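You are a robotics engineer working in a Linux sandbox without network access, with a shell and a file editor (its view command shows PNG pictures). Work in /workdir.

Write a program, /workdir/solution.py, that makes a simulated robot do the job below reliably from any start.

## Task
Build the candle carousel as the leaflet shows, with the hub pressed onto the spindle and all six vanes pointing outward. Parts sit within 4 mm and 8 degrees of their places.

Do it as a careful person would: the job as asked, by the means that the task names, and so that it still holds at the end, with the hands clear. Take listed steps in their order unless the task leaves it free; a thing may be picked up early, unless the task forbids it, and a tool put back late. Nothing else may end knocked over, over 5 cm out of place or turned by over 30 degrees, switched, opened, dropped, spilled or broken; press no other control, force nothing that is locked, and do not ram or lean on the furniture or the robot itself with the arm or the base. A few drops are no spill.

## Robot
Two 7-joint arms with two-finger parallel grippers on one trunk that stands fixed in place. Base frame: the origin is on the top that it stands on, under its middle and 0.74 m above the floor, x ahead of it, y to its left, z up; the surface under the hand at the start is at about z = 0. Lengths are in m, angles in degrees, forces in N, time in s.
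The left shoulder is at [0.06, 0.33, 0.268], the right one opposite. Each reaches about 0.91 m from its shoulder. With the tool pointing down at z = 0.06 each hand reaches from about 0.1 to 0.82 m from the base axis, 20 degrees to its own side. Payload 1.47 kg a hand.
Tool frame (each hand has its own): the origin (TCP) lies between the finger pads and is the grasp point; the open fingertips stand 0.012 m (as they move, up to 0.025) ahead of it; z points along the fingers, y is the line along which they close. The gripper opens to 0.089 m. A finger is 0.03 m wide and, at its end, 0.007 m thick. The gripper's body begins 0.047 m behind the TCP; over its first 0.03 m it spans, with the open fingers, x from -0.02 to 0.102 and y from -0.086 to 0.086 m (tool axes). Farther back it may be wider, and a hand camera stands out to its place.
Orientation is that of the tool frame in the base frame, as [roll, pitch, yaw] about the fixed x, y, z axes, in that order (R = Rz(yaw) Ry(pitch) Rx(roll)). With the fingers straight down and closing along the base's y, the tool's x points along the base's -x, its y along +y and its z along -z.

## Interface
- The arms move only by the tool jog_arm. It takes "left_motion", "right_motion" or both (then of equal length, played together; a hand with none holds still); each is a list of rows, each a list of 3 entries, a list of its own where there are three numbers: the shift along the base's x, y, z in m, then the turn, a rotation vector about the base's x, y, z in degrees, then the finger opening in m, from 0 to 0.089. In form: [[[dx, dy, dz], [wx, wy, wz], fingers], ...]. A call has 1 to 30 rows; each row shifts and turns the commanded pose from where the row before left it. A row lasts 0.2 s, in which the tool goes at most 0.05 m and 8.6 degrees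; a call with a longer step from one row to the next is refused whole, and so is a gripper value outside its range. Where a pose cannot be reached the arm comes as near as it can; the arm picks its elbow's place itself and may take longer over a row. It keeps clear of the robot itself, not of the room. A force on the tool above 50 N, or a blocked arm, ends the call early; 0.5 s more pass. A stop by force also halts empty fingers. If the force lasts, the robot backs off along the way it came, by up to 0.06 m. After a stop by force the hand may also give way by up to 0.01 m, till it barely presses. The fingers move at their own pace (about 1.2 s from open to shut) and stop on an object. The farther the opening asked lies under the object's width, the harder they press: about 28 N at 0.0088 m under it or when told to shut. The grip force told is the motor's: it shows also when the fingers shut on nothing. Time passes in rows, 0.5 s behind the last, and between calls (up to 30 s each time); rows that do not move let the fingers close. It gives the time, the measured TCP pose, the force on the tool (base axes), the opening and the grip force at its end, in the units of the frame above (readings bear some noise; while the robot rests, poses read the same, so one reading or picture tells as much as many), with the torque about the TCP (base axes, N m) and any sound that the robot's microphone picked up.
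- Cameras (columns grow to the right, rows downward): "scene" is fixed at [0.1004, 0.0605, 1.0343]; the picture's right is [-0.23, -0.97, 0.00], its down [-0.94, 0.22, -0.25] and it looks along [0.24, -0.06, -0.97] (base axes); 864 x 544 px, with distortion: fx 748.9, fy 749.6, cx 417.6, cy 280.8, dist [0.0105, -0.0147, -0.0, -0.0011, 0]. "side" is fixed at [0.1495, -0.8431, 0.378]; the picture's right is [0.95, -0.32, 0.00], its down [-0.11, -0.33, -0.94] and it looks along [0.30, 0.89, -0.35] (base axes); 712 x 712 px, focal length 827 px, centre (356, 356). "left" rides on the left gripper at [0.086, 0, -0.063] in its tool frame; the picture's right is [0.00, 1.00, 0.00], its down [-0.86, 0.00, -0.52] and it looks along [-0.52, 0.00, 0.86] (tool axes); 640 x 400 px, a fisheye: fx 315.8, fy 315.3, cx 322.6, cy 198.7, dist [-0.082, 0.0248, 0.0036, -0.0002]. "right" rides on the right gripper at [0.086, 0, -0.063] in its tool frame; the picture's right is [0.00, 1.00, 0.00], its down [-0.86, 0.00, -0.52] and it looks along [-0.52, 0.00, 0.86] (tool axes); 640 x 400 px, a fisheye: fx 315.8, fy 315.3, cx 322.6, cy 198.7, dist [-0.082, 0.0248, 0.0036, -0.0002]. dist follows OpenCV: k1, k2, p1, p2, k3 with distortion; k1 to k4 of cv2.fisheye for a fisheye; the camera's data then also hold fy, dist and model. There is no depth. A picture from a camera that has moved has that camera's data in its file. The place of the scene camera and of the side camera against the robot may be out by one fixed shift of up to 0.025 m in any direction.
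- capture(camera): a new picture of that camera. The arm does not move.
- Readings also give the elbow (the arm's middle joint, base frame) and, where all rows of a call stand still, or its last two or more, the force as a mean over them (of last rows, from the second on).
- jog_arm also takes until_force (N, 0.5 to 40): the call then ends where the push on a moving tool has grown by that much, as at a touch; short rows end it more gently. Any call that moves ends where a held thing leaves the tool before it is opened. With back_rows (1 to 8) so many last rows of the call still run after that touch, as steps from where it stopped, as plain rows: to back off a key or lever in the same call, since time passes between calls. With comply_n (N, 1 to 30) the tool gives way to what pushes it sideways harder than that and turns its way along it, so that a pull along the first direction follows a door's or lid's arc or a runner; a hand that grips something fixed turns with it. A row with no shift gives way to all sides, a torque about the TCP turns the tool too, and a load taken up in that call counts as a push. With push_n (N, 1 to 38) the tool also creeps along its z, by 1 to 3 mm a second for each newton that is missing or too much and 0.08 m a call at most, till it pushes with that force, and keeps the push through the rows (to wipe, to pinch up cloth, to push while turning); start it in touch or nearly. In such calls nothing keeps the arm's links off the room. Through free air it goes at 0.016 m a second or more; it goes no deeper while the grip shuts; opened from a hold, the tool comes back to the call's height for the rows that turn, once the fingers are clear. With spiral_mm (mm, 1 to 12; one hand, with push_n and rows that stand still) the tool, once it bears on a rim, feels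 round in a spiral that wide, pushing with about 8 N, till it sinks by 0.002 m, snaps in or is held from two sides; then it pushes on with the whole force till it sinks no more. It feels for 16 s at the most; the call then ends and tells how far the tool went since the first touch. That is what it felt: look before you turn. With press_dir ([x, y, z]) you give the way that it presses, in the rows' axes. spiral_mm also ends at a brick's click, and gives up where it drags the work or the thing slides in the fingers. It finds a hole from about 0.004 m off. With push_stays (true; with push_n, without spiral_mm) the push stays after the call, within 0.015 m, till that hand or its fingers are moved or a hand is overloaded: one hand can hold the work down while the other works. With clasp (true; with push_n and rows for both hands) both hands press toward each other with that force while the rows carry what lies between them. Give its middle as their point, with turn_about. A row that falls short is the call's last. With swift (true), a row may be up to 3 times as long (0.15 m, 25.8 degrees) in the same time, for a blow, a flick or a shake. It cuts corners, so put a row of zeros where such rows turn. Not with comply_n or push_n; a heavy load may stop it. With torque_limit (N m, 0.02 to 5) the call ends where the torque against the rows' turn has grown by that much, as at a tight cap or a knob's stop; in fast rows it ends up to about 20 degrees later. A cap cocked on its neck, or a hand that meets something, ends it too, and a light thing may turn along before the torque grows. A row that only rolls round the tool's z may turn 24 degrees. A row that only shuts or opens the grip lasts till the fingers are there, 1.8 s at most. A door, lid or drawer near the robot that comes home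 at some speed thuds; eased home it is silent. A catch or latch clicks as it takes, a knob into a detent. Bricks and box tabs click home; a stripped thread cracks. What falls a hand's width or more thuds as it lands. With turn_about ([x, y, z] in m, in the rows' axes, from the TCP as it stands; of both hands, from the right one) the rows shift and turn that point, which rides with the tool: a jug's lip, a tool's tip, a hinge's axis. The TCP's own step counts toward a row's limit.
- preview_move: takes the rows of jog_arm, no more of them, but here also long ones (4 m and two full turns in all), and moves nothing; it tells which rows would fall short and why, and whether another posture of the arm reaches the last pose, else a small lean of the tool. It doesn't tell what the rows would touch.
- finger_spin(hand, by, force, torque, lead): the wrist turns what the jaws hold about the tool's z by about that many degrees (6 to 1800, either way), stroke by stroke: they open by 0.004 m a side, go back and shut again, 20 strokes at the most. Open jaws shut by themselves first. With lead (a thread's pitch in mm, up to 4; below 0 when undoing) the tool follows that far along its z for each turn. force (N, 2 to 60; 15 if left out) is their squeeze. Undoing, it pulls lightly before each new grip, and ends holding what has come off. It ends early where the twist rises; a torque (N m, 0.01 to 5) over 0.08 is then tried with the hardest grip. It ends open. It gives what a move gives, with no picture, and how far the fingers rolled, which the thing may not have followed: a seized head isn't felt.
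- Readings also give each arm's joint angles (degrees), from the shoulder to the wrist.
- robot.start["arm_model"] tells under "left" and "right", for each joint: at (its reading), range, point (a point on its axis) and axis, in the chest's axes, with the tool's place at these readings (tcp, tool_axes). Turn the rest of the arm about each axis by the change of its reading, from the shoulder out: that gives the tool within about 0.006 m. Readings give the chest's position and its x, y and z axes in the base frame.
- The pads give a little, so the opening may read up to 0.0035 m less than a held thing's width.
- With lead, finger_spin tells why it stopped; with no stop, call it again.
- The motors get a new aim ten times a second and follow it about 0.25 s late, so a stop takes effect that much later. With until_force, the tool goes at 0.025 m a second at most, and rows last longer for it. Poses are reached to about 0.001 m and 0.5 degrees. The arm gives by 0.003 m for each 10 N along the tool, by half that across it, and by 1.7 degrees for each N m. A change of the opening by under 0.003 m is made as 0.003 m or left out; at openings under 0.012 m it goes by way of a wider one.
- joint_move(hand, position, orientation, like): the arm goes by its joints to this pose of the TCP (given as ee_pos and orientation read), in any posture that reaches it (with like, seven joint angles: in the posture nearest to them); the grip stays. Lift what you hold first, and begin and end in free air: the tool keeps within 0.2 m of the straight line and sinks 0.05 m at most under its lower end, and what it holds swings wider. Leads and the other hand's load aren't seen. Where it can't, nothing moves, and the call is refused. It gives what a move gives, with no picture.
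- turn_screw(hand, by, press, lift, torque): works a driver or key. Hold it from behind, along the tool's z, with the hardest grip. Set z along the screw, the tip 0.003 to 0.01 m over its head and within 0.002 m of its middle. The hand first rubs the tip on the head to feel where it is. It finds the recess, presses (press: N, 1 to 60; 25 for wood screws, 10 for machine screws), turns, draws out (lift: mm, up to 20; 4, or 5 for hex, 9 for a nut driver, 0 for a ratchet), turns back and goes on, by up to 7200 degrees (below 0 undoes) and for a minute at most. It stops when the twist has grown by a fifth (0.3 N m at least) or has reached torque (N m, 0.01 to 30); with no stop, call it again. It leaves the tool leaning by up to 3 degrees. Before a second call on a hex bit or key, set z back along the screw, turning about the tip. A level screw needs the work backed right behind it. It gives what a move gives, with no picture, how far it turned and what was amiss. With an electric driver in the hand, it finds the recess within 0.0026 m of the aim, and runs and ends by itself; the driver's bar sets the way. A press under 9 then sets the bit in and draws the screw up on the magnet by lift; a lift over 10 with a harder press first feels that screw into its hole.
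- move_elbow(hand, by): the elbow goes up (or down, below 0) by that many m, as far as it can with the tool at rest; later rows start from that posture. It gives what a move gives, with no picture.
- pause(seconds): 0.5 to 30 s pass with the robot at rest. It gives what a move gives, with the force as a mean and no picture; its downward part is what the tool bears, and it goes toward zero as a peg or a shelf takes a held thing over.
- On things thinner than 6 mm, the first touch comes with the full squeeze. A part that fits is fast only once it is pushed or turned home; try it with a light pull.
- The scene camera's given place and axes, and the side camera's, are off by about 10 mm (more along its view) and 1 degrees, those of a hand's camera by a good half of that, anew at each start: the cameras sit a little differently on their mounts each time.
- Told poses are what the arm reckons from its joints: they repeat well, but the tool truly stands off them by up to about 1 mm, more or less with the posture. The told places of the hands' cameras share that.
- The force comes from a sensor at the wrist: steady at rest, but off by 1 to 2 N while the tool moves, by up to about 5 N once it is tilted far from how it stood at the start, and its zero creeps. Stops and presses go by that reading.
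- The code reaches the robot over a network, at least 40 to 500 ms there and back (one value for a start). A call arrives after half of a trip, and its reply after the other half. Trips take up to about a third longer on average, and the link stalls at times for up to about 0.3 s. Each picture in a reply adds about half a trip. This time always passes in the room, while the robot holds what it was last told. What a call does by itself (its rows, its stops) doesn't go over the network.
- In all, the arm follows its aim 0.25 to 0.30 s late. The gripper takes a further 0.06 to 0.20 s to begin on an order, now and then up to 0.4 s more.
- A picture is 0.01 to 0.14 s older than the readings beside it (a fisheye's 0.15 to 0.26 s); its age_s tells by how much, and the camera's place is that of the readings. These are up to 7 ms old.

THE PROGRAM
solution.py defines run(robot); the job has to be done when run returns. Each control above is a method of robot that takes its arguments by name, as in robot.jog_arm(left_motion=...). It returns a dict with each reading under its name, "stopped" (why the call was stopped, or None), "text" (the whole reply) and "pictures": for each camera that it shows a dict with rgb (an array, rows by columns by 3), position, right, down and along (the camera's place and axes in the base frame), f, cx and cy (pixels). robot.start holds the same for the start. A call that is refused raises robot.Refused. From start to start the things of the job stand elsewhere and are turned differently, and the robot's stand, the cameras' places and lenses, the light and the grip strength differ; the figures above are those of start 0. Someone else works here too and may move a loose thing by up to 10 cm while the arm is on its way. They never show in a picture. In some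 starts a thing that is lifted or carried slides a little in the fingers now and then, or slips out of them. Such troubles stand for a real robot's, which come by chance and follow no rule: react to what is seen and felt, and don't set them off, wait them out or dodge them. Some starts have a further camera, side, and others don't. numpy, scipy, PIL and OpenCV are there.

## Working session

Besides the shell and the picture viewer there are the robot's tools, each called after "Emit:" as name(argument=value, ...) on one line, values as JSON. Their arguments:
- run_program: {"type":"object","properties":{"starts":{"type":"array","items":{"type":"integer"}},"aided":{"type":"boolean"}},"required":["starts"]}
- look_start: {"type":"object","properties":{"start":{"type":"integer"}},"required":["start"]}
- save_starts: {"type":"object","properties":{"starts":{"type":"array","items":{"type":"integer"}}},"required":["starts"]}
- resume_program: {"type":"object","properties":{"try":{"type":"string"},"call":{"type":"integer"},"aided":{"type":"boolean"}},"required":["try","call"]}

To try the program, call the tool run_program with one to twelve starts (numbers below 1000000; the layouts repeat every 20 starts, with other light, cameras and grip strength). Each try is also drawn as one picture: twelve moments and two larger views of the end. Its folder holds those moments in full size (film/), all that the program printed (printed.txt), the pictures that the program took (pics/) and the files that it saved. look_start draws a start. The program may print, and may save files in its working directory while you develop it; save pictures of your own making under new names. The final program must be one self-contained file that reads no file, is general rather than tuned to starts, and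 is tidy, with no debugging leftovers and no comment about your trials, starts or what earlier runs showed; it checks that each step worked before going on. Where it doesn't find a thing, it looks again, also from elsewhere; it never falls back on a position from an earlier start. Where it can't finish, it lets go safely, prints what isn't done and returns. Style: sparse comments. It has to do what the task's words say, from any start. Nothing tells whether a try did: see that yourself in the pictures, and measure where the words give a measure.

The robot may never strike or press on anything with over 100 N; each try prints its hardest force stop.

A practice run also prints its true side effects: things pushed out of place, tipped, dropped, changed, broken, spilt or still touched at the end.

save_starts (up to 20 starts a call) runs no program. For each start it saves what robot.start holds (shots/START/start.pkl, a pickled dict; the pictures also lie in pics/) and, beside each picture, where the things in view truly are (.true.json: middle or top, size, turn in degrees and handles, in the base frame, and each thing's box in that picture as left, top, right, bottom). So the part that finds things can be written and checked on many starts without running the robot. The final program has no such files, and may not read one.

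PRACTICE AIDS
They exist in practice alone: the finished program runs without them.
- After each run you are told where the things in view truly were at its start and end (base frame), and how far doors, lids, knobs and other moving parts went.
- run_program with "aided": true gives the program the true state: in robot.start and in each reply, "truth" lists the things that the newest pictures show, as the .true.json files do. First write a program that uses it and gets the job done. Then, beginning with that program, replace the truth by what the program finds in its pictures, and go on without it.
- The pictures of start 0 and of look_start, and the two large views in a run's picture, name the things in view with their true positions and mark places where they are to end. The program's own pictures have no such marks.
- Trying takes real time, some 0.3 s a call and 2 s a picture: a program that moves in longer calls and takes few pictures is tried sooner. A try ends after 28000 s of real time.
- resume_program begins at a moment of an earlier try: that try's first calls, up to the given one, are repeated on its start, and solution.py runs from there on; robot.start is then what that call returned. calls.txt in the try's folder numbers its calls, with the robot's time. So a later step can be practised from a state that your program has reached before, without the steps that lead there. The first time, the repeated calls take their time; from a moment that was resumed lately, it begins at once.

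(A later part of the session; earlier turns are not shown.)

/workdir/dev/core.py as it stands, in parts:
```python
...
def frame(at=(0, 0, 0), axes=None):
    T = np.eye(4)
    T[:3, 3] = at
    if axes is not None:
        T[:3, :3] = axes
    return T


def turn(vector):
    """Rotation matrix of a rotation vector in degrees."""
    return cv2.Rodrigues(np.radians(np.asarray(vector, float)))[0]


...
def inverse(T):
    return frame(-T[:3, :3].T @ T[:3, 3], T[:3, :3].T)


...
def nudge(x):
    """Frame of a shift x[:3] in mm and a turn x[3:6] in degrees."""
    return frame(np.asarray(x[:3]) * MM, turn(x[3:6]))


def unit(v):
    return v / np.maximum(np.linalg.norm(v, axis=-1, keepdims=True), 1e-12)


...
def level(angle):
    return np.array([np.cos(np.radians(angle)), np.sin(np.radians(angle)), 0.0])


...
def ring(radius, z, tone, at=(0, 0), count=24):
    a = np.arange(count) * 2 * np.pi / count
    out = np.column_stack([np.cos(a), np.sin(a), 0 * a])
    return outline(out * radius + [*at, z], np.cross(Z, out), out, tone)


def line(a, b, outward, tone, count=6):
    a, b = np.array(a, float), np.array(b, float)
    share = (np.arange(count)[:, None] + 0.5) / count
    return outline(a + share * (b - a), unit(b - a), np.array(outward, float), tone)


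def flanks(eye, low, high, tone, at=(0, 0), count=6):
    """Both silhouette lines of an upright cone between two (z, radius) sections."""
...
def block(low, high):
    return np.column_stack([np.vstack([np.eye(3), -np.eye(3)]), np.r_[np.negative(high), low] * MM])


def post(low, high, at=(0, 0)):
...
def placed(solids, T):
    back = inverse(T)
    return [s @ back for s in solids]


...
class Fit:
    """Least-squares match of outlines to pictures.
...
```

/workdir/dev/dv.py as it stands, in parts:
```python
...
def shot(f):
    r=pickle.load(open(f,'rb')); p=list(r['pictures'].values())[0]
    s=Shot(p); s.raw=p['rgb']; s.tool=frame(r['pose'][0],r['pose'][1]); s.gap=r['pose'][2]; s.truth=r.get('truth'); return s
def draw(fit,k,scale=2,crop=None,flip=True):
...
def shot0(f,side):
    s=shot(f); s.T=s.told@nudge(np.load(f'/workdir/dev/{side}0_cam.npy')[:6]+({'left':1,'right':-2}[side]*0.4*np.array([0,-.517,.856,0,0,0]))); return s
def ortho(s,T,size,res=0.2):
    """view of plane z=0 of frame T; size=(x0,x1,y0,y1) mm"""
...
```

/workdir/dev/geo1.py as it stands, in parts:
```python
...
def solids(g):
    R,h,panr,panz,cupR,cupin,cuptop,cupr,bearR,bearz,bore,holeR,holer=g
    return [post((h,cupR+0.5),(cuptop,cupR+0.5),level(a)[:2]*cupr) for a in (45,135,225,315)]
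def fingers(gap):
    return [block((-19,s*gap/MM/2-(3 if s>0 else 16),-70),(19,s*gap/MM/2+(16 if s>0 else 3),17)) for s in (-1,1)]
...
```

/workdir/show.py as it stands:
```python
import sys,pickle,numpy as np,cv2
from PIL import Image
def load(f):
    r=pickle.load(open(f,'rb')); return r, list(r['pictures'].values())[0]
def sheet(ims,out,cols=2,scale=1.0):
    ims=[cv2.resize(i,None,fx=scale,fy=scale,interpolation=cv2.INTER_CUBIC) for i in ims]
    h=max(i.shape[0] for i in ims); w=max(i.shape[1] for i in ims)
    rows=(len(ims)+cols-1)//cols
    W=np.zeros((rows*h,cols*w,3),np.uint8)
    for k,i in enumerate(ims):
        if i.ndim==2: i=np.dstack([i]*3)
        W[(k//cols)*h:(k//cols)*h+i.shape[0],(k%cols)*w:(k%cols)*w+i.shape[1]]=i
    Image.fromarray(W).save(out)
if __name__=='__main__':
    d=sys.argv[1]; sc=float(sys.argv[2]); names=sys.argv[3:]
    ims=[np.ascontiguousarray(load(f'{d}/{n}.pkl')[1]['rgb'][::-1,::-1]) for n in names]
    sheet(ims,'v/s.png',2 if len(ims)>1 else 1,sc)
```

```bash
cd /workdir; grep -n -B1 -A2 STOP runs/005_start0/printed.txt | cut -c1-230; grep -E '^[0-9.]+$' runs/005_start0/printed.txt; ls runs/005_start0/*.pkl | xargs -n1 basename | tr '\n' ' '; python3 show.py runs/005_start0 1.0 taper_0 pillar_0 pillar_1 spindle_0 spindle_1 hub_0 hub_1 vane_0 vane_1 vane_2 vane_held vane_grip; python3 - <<'E'
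from show import *
names='taper_0 pillar_0 pillar_1 spindle_0 spindle_1 hub_0 hub_1 vane_0 vane_1 vane_2 vane_held vane_grip'.split()
sheet([load(f'runs/005_start0/{n}.pkl')[1]['rgb'][::-1,::-1] for n in names],'v/s.png',3,0.95)
E
```

```text
57-left t=122.5 cmd [0.177 0.053 0.2  ] err mm [-1.1  1.3  0.7] deg [ 0.1 -0.   0. ] F [ 0.  -0.2 -0.5] gap 0.0561 [17.9, -45.4, 42.8, 149.4, 30.9, 70.2, -50.5] []
58:STOP stopped in row 6 (right hand): the force on the tool passed its limit at 63 N (the readings are from after the stop) (hand on the other arm); the commanded pose is now the measured one
59-left t=125.1 cmd [ 0.46 -0.03  0.2 ] err mm [-155.1   53.9   -8.5] deg [-2.93 -1.86 34.8 ] F [-0.9  0.8 -1.6] gap 0.0561 [10.0, -19.2, 39.6, 139.1, 14.6, 53.5, -85.3] []
60:STOP stopped in row 4 (right hand): the force on the tool passed its limit at 63 N (the readings are from after the stop) (hand on the other arm); the commanded pose is now the measured one
61-left t=126.7 cmd [ 0.46 -0.03  0.18] err mm [-98.   41.6   3.6] deg [-5.43 -3.68 17.65] F [-0.9  8.7  0. ] gap 0.0561 [7.2, -9.1, 38.4, 134.2, 8.0, 46.7, -101.8] []
62-left t=130.2 cmd [ 0.46 -0.03  0.19] err mm [-5.7 -3.8  0.7] deg [-0.44 -1.32  0.04] F [ 0.8  1.9 -1. ] gap 0.0561 [5.7, 41.6, 33.6, 76.8, 14.6, 92.2, -126.0] []
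--
80-left t=165.5 cmd [ 0.273 -0.18   0.094] err mm [-4.3 -4.1  0.9] deg [ 1.1 -0.4 -0.3] F [-0.1  0.  -0.2] gap 0.0101 [-64.1, -41.4, 122.5, 103.3, 39.4, 59.2, -47.4] []
81:STOP stopped in row 7 (left hand): the force on the tool changed by as much as was asked; the commanded pose now lies on the row's line, as far along as the tool got
82-left t=167.8 cmd [ 0.273  -0.18    0.0545] err mm [-4.6 -3.8 18.4] deg [ 1.2 -0.4 -0.3] F [-0.1 -0.3  0.5] gap 0.0101 [-65.0, -43.3, 124.2, 103.9, 41.4, 57.1, -48.5] []
83-left t=169.3 cmd [ 0.2684 -0.1838  0.0729] err mm [-0.2 -0.2 -0.1] deg [0. 0. 0.] F [-0.2 -0.4 -0.3] gap 0.03 [-65.0, -43.4, 124.2, 103.9, 41.4, 57.2, -48.5] []
28.0
27.6
26.4
27.6
27.9
hub_0.pkl hub_1.pkl hub_grip.pkl hub_held.pkl hub_own0.pkl hub_own1.pkl hub_pre.pkl pillar_0.pkl pillar_1.pkl pillar_grip.pkl pillar_held.pkl pillar_own0.pkl pillar_own1.pkl pillar_pre.pkl spindle_0.pkl spindle_1.pkl spindle_grip.pkl spindle_held.pkl spindle_own0.pkl spindle_own1.pkl spindle_pre.pkl taper_0.pkl taper_grip.pkl taper_held.pkl taper_own0.pkl taper_pre.pkl vane_0.pkl vane_1.pkl vane_2.pkl vane_grip.pkl vane_held.pkl vane_pre.pkl 
```

View /workdir/v/s.png

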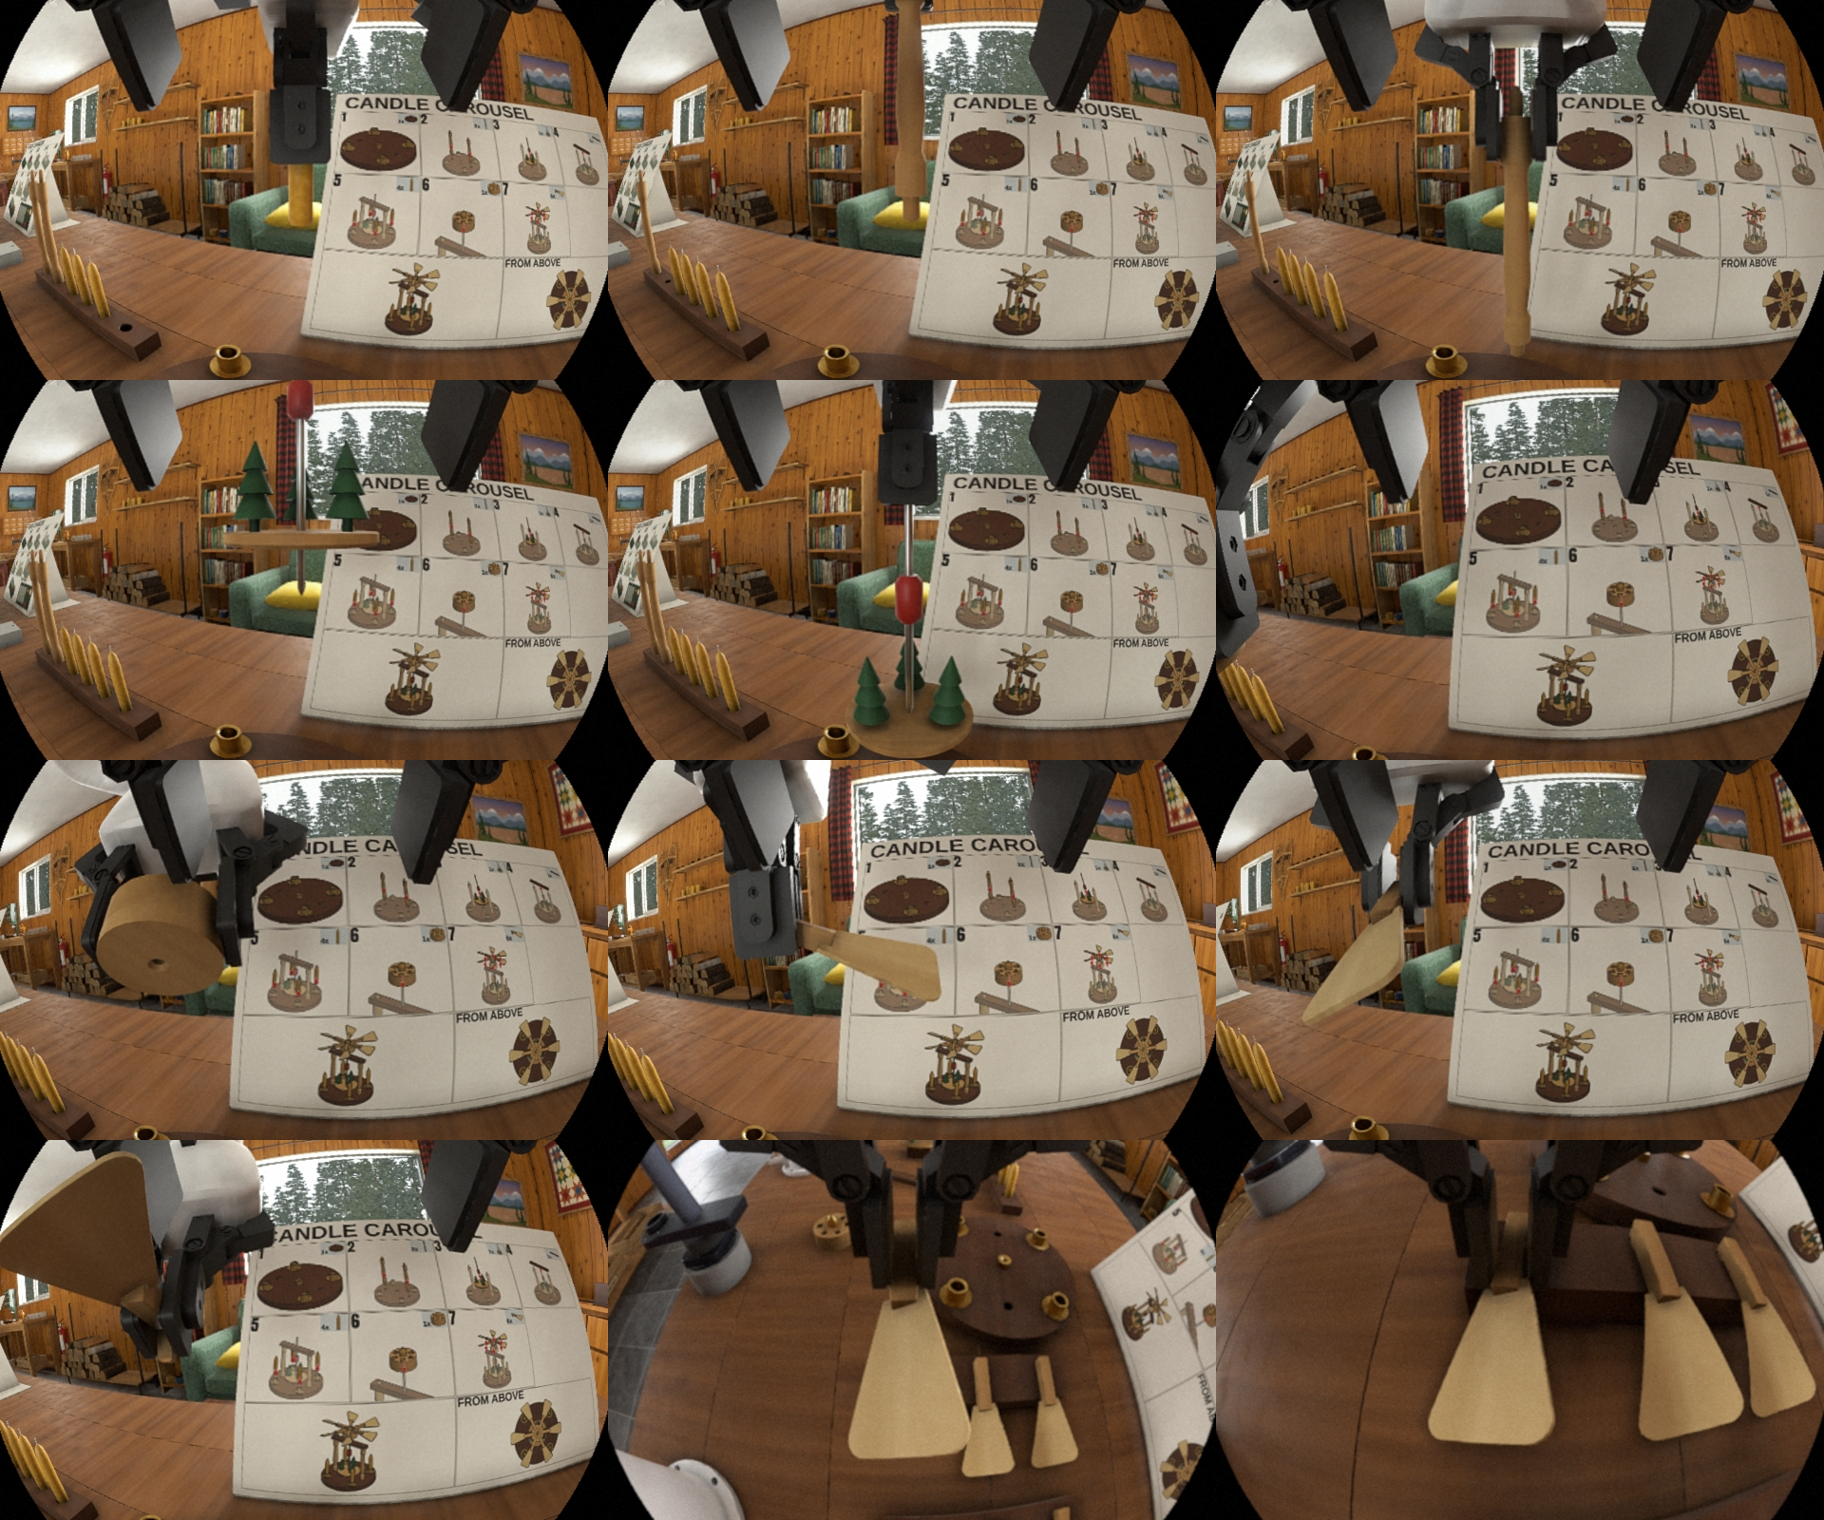

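```bash
cd /workdir; cat > dev/geo5.py <<'E'
from dv import *
ims=[]
def sideview(n,own,size,res=0.25):
    s=shot0(f'runs/005_start0/{n}.pkl','right'); o=shot(f'runs/005_start0/{own}.pkl')
    d=o.tool[:3,3]-s.T[:3,3]; d[2]=0; d=unit(d)
    return ortho(s,frame(o.tool[:3,3],np.column_stack([np.cross(d,Z),Z,-d])),size,res)
ims=[sideview('taper_0','taper_own0',(-25,25,-80,10),.125),sideview('pillar_0','pillar_own0',(-25,25,-170,-80),.125),sideview('pillar_1','pillar_own1',(-25,25,-60,30),.125),sideview('spindle_0','spindle_own0',(-50,50,-210,-50),.2)]
H=max(i.shape[0] for i in ims)
from PIL import Image
Image.fromarray(np.hstack([np.pad(i,((0,H-i.shape[0]),(0,4),(0,0))) for i in ims])).save('v/s.png')
E
python3 dev/geo5.py; grep -n -A3 'cmd \[0.44  0.154 0.065\|cmd \[0.44  0.335 0.165\|cmd \[0.295 0.35  0.2 ' runs/005_start0/printed.txt | grep -o 'cmd.*gap [0-9.]*' | cut -c1-130 | head -12
```

```text
cmd [0.44  0.154 0.065] err mm [-0.1  0.6 -0.6] deg [-0.   0.1  0.3] F [ 0.1 -0.2 -0.2] gap 0.0397
cmd [0.44  0.154 0.065] err mm [-0.5  0.7 -0.5] deg [-0.   0.1  0.3] F [ 0.   0.  -0.2] gap 0.012
cmd [0.44  0.154 0.105] err mm [-0.8  1.  -0.3] deg [-0.   0.1  0.2] F [ 0.1 -0.1 -0.4] gap 0.012
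cmd [0.44  0.154 0.2  ] err mm [-0.5  0.6  0. ] deg [-0.1  0.1  0.2] F [-0.1  0.  -0.2] gap 0.012
cmd [0.44  0.335 0.165] err mm [-0.7  1.  -0.2] deg [0.1 0.  0.2] F [0.  0.1 0. ] gap 0.0397
cmd [0.44  0.335 0.165] err mm [-0.9  0.6 -0.2] deg [0.2 0.  0.2] F [-0.1  0.   0. ] gap 0.0181
cmd [0.44  0.335 0.205] err mm [-0.5  0.1  0.5] deg [0.1 0.  0.1] F [ 0.   0.  -0.6] gap 0.0181
cmd [0.44  0.335 0.3  ] err mm [-0.7  0.9  0.6] deg [0.1 0.  0.1] F [-0.1  0.1 -0.5] gap 0.0181
cmd [0.295 0.35  0.2  ] err mm [-0.9  0.4  0.4] deg [ 0.1 -0.   0. ] F [0.1 0.3 0. ] gap 0.0397
cmd [0.295 0.35  0.2  ] err mm [-0.9  0.1  0.6] deg [ 0.1 -0.   0. ] F [-0.1 -0.3  0. ] gap 0.0048
cmd [0.295 0.35  0.24 ] err mm [-1.2  0.2  1. ] deg [ 0.1 -0.  -0.1] F [ 0.  -0.1 -0.9] gap 0.0048
cmd [0.295 0.35  0.33 ] err mm [-0.4  0.   0.5] deg [ 0.1 -0.1 -0.1] F [ 0.  -0.1 -1. ] gap 0.0048
```

View /workdir/v/s.png

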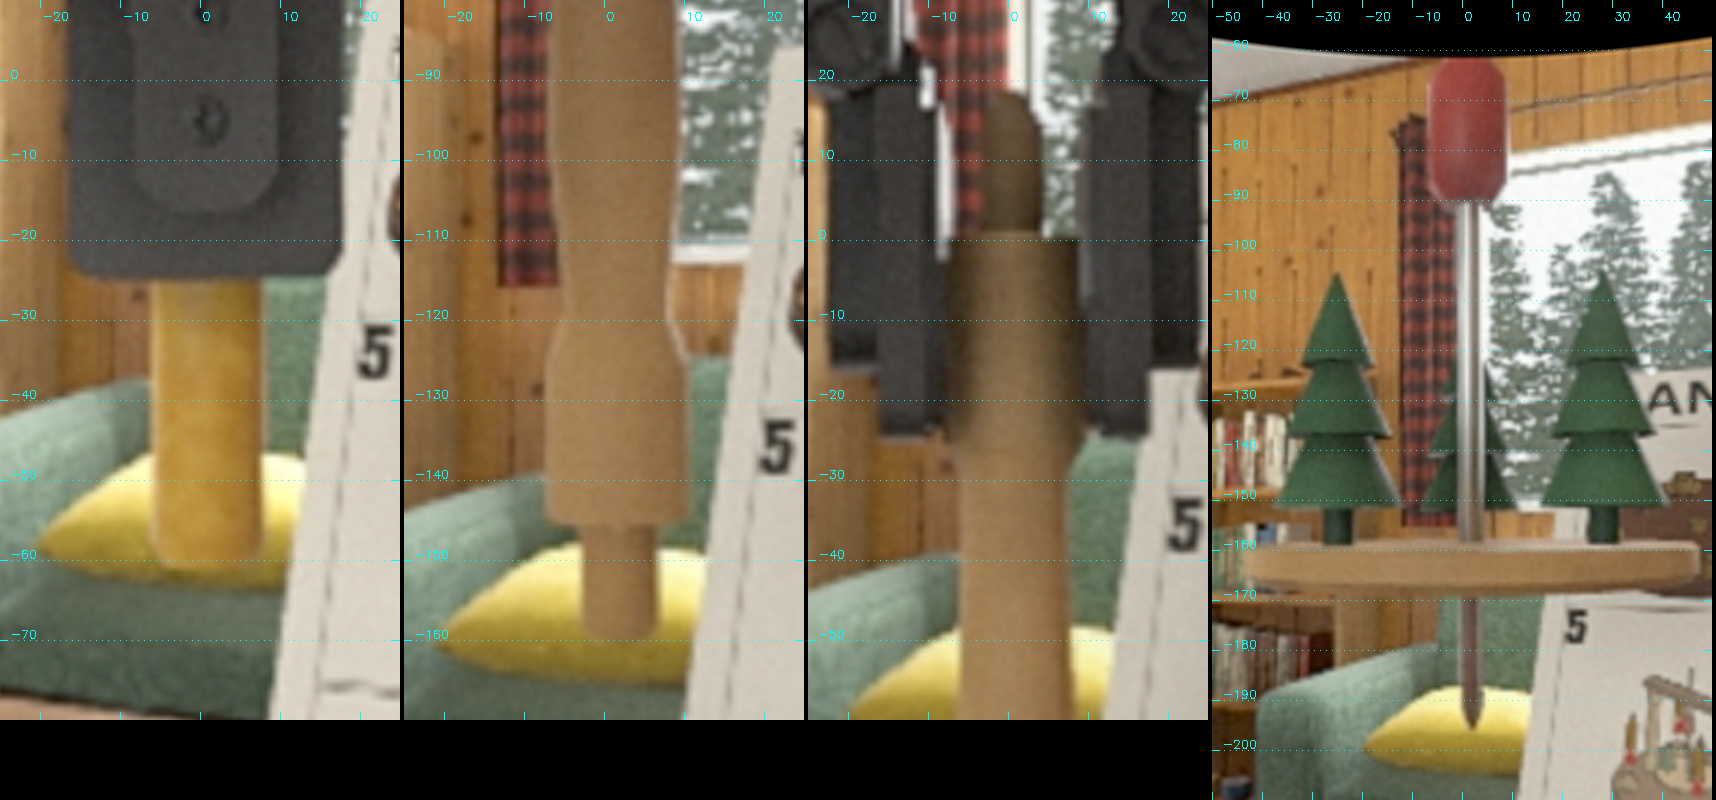

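```bash
cd /workdir; cat > dev/geo6.py <<'E'
from dv import *
from geo1 import fingers
def run(name,S,W,shape,solids,P,sp6,reaches=(10,8,5,4,3,2,2),sc=3):
    g0=np.array([v[0] for v in P.values()],float); sg=[v[1] for v in P.values()]
    def mk(s): return (s,lambda x:inverse(s.T)@W@nudge(x[:6]),lambda e,x:shape(e,*(g0+x[6:])),lambda x:solids(*(g0+x[6:]))+placed(fingers(s.gap),inverse(W)@s.tool))
    f=Fit([mk(s) for s in S],sp6+sg,reaches=reaches)
    print(name,round(f.score,2),f.x[:6],{k:(round(v,2),round(e,2)) for k,v,e in zip(P,(g0+f.x[6:]).tolist(),f.error[6:].tolist())})
    return [draw(f,k,sc,'auto') for k in range(len(S))]
L=lambda n,r='003':shot0(f'runs/{r}_start0/{n}.pkl','left'); R=lambda n,r='003':shot0(f'runs/{r}_start0/{n}.pkl','right')
def hub(e,Rr,h,rs,a,dz):
    o=[ring(Rr,h,1,count=48),ring(Rr,0,1,count=48)]
    for k in range(6):
        u=level(60*k); v=np.cross(Z,u); c=u*rs+Z*(h-dz)
        for p,q in ((u,v),(-u,v),(v,u),(-v,u)): o.append(line(c+p*a-q*(a-1),c+p*a+q*(a-1),p,-1,4))
    return np.vstack(o)
def bridge(e,l,w,h,pr,hr,cr):
    o=[ring(hr,h,-1,(s*pr,0),16) for s in (-1,1)]+[ring(cr,h,-1,count=14)]
    for s in (-1,1):
        o+=[line((-l,s*w,z),(l,s*w,z),(0,s,0),0,20) for z in (0,h)]+[line((s*l,-w,z),(s*l,w,z),(s,0,0),0,5) for z in (0,h)]
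    return np.vstack(o)
def vane(e,x0,x1,w,h,b0,b1,w0,w1,pitch,zc):
    o=[line((x0+1,s*w,h),(x1-8,s*w,h),(0,s,0),1,10) for s in (-1,1)]+[line((x0,-w+1,h),(x0,w-1,h),(-1,0,0),1,4)]
    o+=[line((x0+8,s*w,0),(x1-8,s*w,0),(0,s,-1),1,10) for s in (-1,1)]+[line((x1,-w+1,h),(x1,w-1,h),(1,0,0),0,4)]
    c=np.array([0,np.cos(np.radians(pitch)),np.sin(np.radians(pitch))]); z=Z*zc
    for s in (-1,1):
        o.append(line(X*(b0+3)+z+s*c*(w0+(w1-w0)*3/(b1-b0)),X*(b1-7)+z+s*c*(w1-(w1-w0)*7/(b1-b0)),s*c,1,14))
        o.append(line(X*b0+z+s*c*(w+1.5),X*b0+z+s*c*(w0-.8),-X,1,2))
    o.append(line(X*b1+z-c*(w1-6),X*b1+z+c*(w1-6),X,1,10))
    return np.vstack(o)
if __name__=='__main__':
  ims=run('hub',[L('hub1'),L('hub2'),L('hub_pre','005'),L('bridge1')],frame([.177,.053,0],turn([0,0,-120])),hub,lambda Rr,h,*a:[post((0,Rr),(h,Rr)),post((h,8.5),(36,7.5))],dict(R=(28,1),h=(24,4),rs=(19,2),a=(4,1),dz=(0,2)),[2,2,0,0,0,3])[:3]
  ims+=run('bridge',[L('bridge1'),L('hub1'),L('spindle2'),L('spindle3')],frame([.236,.236,0],turn([0,0,-31])),bridge,lambda l,w,h,*a:[block((-l,-w,0),(l,w,h))],dict(l=(76,1),w=(11,1),h=(12,1),pr=(62,1),hr=(4.5,1),cr=(3,1)),[2,2,0,0,0,3],sc=1.5)[:1]
  ims+=run('vane',[R('vane2'),R('vane3'),R('vane4'),R('vane5'),L('vane_pre','005')],frame([.273,-.161,.0295],turn([0,0,-90])@turn([0,2.5,0])),vane,lambda x0,x1,w,h,*a:[block((x0,-w,0),(x1,w,h))],
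     dict(x0=(-5,.01),x1=(42,2),w=(5,1),h=(9,1),b0=(36,2),b1=(95,3),w0=(9.5,2),w1=(22,3),pitch=(23,5),zc=(4.5,2)),[2,2,2,2,2,2],sc=2)[1:4]
  sheet(ims,'v/s.png',4)
E
python3 dev/geo6.py
```

```text
hub 0.78 [ 0.136 -0.503  0.     0.     0.    -0.146] {'R': (28.05, 0.04), 'h': (24.33, 0.1), 'rs': (19.12, 0.04), 'a': (3.59, 0.03), 'dz': (0.6, 0.11)}
bridge 0.65 [-1.044 -1.218  0.     0.     0.    -0.447] {'l': (76.3, 0.11), 'w': (10.78, 0.06), 'h': (12.6, 0.07), 'pr': (62.12, 0.07), 'hr': (4.0, 0.05), 'cr': (2.25, 0.08)}
vane 0.75 [-0.4   -0.363 -0.922  0.328 -0.587 -0.467] {'x0': (-5.0, 0.01), 'x1': (42.31, 0.12), 'w': (5.35, 0.03), 'h': (9.69, 0.17), 'b0': (36.06, 0.15), 'b1': (96.35, 0.11), 'w0': (9.43, 0.08), 'w1': (23.22, 0.09), 'pitch': (24.32, 0.49), 'zc': (4.56, 0.22)}
```

View /workdir/v/s.png

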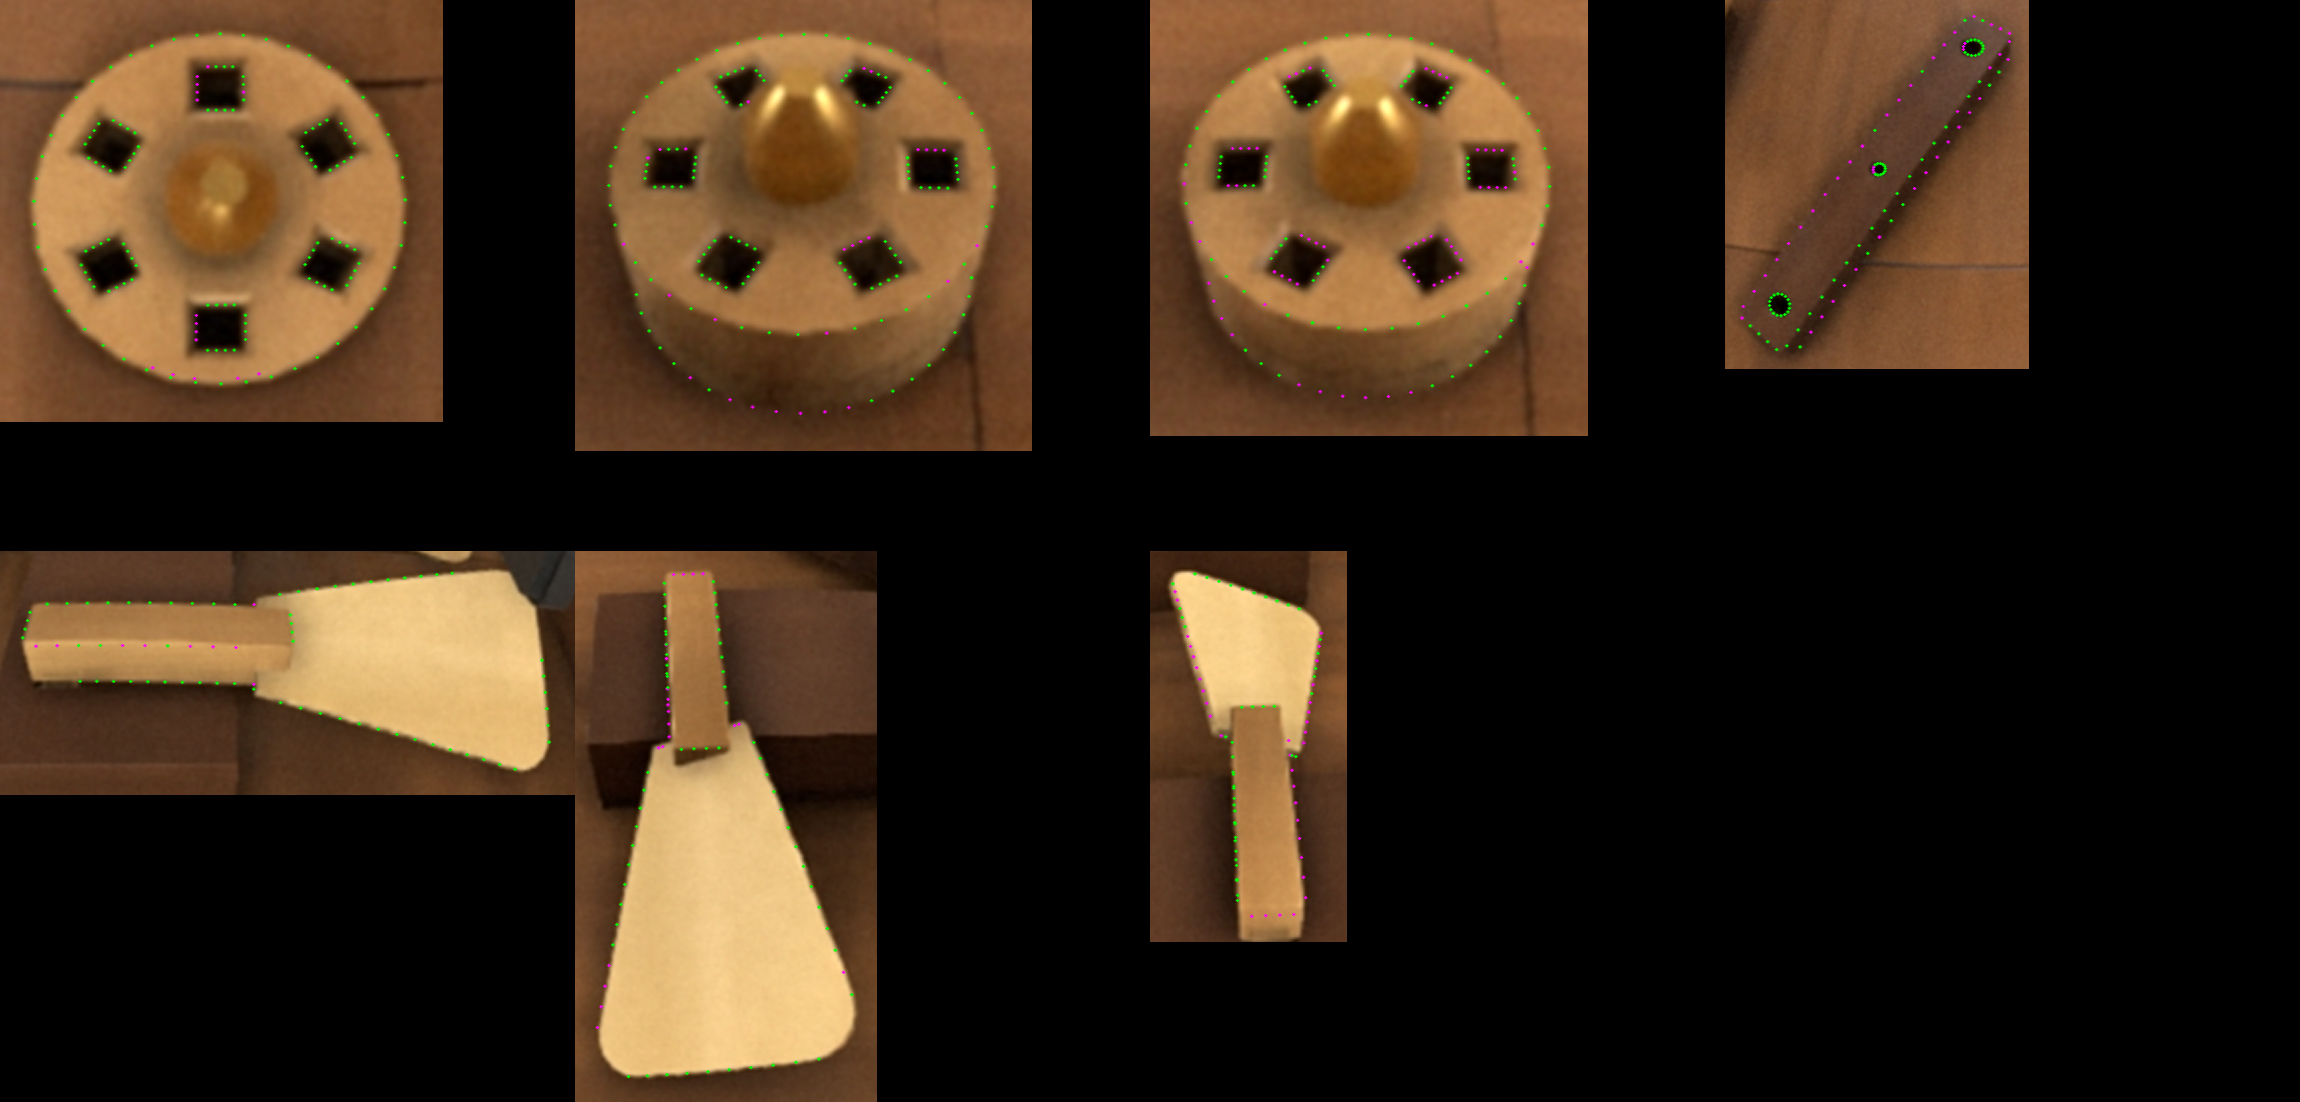

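```bash
cd /workdir; cat > dev/geo7.py <<'E'
from geo6 import *
def multi(name,SW,shape,solids,P,reaches=(5,4,3,2,2),sc=2):
    g0=np.array([v[0] for v in P.values()],float); sg=[v[1] for v in P.values()]; n=len(g0)
    def mk(k,s,W): 
        return (s,lambda x:inverse(s.T)@W@nudge(np.r_[x[n+5*k:n+5*k+5],0]),lambda e,x:shape(e,*(g0+x[:n])),lambda x:solids(*(g0+x[:n]))+placed(fingers(s.gap),inverse(W)@s.tool))
    f=Fit([mk(k,s,W) for k,(s,W) in enumerate(SW)],sg+[1,1,.5,.4,.4]*len(SW),reaches=reaches)
    print(name,round(f.score,2),{k:(round(v,2),round(e,2)) for k,v,e in zip(P,(g0+f.x[:n]).tolist(),f.error[:n].tolist())}); print(f.x[n:].reshape(-1,5))
    return [draw(f,k,sc,'auto') for k in range(len(SW))]
def held(n,own,dz):
    o=shot(f'runs/005_start0/{own}.pkl'); return frame(o.tool[:3,3]-[0,0,dz])
def pillar(e,rt,r9,a,b,c,d,f,g,h,rp,zs,z1,z2,ztop,rtop):
    pr=[(2,rt),(14,rt),(16,r9),(34,r9),(40,a),(52,b),(68,c),(85,d),(100,f),(116,g),(131,h),(138,r9),(159,r9),(161,rp),(171,rp),(ztop,rtop)]
    o=[flanks(e,pr[k],pr[k+1],0,count=5) for k in (0,2,4,5,6,7,8,9,11,13,14)]
    o+=[ring(r9,zs,0,count=20),ring(r9,z1,0,count=20),ring(rt-.5,z2,0,count=12),ring(rtop,ztop,0,count=8)]
    return np.vstack(o)
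ims=multi('pillar',[(R('pillar_0','005'),held(0,'pillar_own0',.16)),(R('pillar_1','005'),held(0,'pillar_own1',.16)),(L('pillar1'),frame([.44,.335,.005])),(L('spindle1'),frame([.44,.335,.005])),(L('pillar_own0','005'),held(0,'pillar_own0',.16)),(L('pillar_held','005'),held(0,'pillar_held',.16))],
  pillar,lambda *a:[post((15,9),(35,9)),post((35,6.8),(137,6.8)),post((137,9),(160,9)),post((0,4.5),(15,4.5)),post((160,3.8),(173,3.8))],
  dict(rt=(4.8,1),r9=(9,1),a=(6.8,1),b=(7.5,1),c=(8.3,1),d=(8,1),f=(7.3,1),g=(6.9,1),h=(6.8,1),rp=(3.9,1),zs=(160,1),z1=(15,1),z2=(.5,1),ztop=(177,.5),rtop=(2,1)))
def taper(e,r,r1,r2,r3,z0):
    pr=[(2,r),(60,r),(68,r1),(74,r2),(79.5,r3)]
    return np.vstack([flanks(e,pr[k],pr[k+1],0,count=(12,3,3,3)[k]) for k in range(4)]+[ring(r-.3,z0,0,count=16),ring(r3,79.5,0,count=8)])
ims+=multi('taper',[(R('taper_0','005'),held(0,'taper_own0',.0605)),(L('taper_own0','005'),held(0,'taper_own0',.0605)),(L('taper2'),frame([.44,.196,.004])),(L('taper1'),frame([.44,.196,.004])),(L('spindle3'),frame([.44,.28,.004]))],
  taper,lambda *a:[post((1,7),(66,7)),post((66,7),(79,3))],dict(r=(7,1),r1=(6.5,1),r2=(5,1),r3=(2.5,1),z0=(1,1)))[1:]
def spindle(e,Rp,z0,z1,rb,b0,b1,rr,zt):
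    return np.vstack([ring(Rp,z0,0,count=40),ring(Rp,z1,0,count=40),flanks(e,(b0+4,rb),(b1-4,rb),0),ring(rb-1.5,b0+1.5,0,count=12),ring(rb-1.5,b1-1.5,0,count=12),flanks(e,(b1+3,rr),(215,rr),0,count=12),ring(rr-.5,zt,0,count=8)])
ims+=multi('spindle',[(R('spindle_0','005'),held(0,'spindle_own0',.1965)),(R('spindle_1','005'),held(0,'spindle_own1',.1965)),(L('spindle_own0','005'),held(0,'spindle_own0',.1965)),(L('spindle1'),frame([.295,.35,.004])),(L('spindle_pre','005'),frame([.295,.35,.004])),(L('spindle2'),frame([.295,.35,.004]))],
  spindle,lambda Rp,z0,z1,rb,b0,b1,*a:[post((z0,Rp),(z1,Rp)),post((b0+2,rb),(b1-2,rb)),post((z1,2.5),(219,2.5))],dict(Rp=(44,1),z0=(29,1),z1=(35,1),rb=(8,1),b0=(106,1),b1=(134,1),rr=(2.5,.5),zt=(219.5,.5)))[2:5]
from PIL import Image
H=max(i.shape[0] for i in ims)
Image.fromarray(np.hstack([np.pad(i,((0,H-i.shape[0]),(0,4),(0,0))) for i in ims])).save('v/s.png')
E
python3 dev/geo7.py
```

```text
pillar 0.71 {'rt': (5.25, 0.13), 'r9': (9.07, 0.06), 'a': (8.1, 0.19), 'b': (7.89, 0.11), 'c': (8.63, 0.09), 'd': (7.88, 0.1), 'f': (7.41, 0.1), 'g': (6.9, 0.09), 'h': (6.63, 0.16), 'rp': (3.97, 0.05), 'zs': (159.66, 0.26), 'z1': (14.89, 0.37), 'z2': (0.52, 0.42), 'ztop': (177.65, 0.24), 'rtop': (2.27, 0.07)}
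[[ 1.591 -1.193  0.423 -0.413  0.051]
 [-0.21  -1.723  0.126 -0.263 -0.304]
 [-0.727 -1.083  0.009 -0.208  0.174]
 [-0.597 -1.455 -0.11  -0.015  0.049]
 [ 1.065 -0.952  0.224 -0.013 -0.37 ]
 [-0.025 -1.194  0.237 -0.204 -0.145]]
taper 0.57 {'r': (6.94, 0.06), 'r1': (6.94, 0.17), 'r2': (5.49, 0.19), 'r3': (1.47, 0.1), 'z0': (0.36, 0.37)}
[[-0.702 -0.991  0.95   0.003 -0.204]
 [-0.762  0.79   0.452 -0.189 -0.036]
 [ 0.518  0.328  0.139 -0.222  0.176]
 [ 0.556 -0.008  0.183 -0.067  0.144]
 [-0.244 -0.232  0.786 -0.076 -0.193]]
spindle 0.69 {'Rp': (45.05, 0.08), 'z0': (31.68, 0.33), 'z1': (32.81, 0.33), 'rb': (8.0, 0.06), 'b0': (105.15, 0.37), 'b1': (133.7, 0.27), 'rr': (1.77, 0.1), 'zt': (219.53, 0.34)}
[[-0.83  -0.763  0.116  0.14  -0.298]
 [ 1.544 -0.917 -0.43   0.085  0.158]
 [ 0.494 -0.081  0.301  0.41  -0.051]
 [-0.389 -1.692 -0.136 -0.243  0.169]
 [-1.042 -0.754  0.119 -0.208 -0.001]
 [-0.758  0.446 -0.109 -0.234  0.089]]
```

View /workdir/v/s.png

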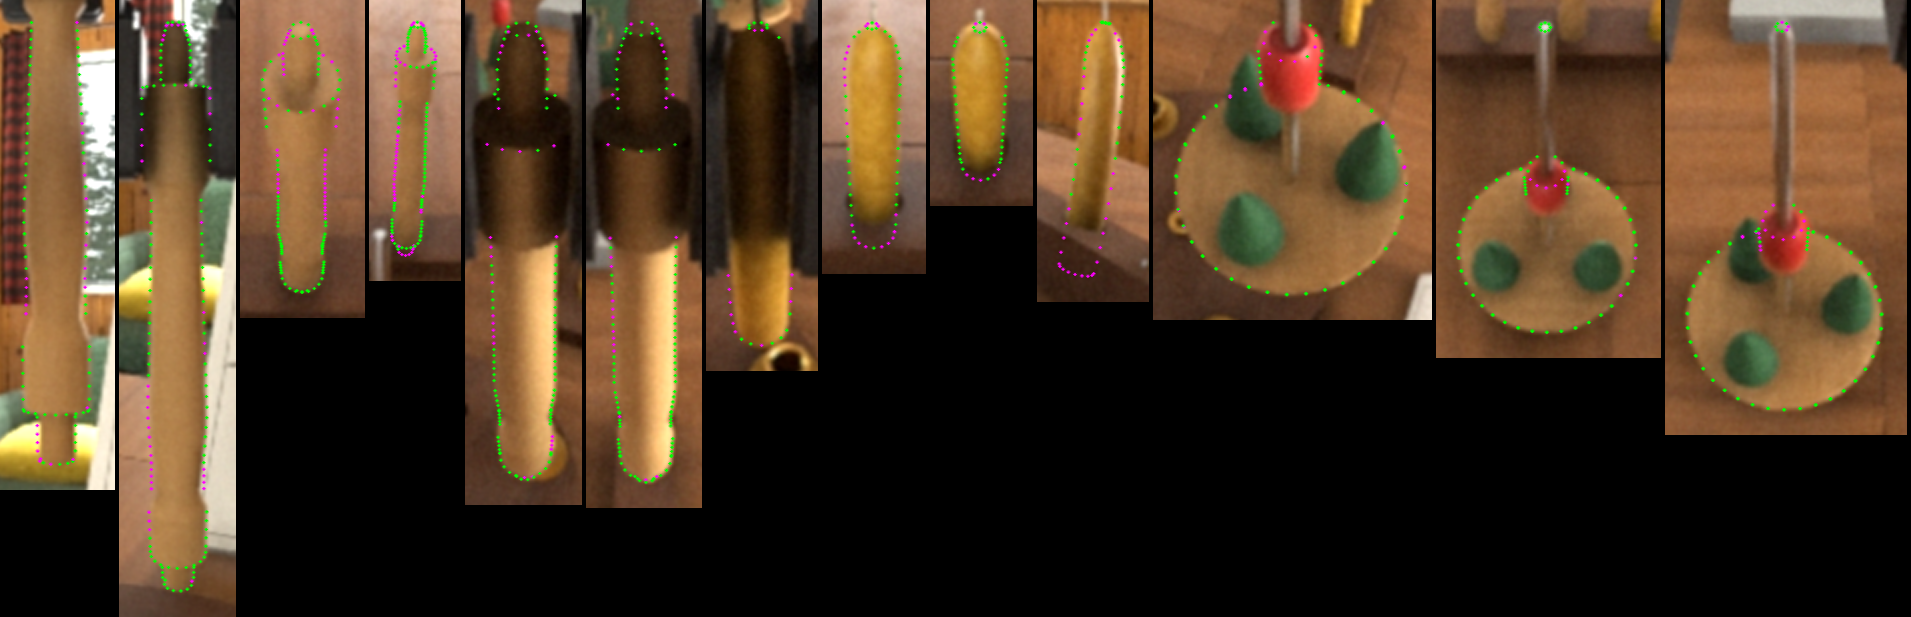

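```bash
cd /workdir; cat > dev/t1.py <<'E'
from dv import *
ims=[]
for f in ('003_start0/pillar1','005_start0/pillar_own0','005_start0/taper_own0','003_start0/bridge1'):
    s=shot(f'runs/{f}.pkl'); c=cv2.GaussianBlur(s.raw.astype(np.float32),(0,0),1.0)[::-1,::-1][:,110:530]+4
    l=np.log(c)
    y=2*l[...,1]-l[...,0]-l[...,2]; gr=l[...,1]-l[...,0]
    ims+=[s.raw[::-1,::-1][:,110:530],np.clip(128+(y-np.median(y))*250,0,255).astype(np.uint8),np.clip(128+(gr-np.median(gr))*400,0,255).astype(np.uint8)]
sheet([ims[i+3*j] for i in range(3) for j in range(4)],'v/s.png',4,1)
E
python3 dev/t1.py
```

```text
(no output)
```

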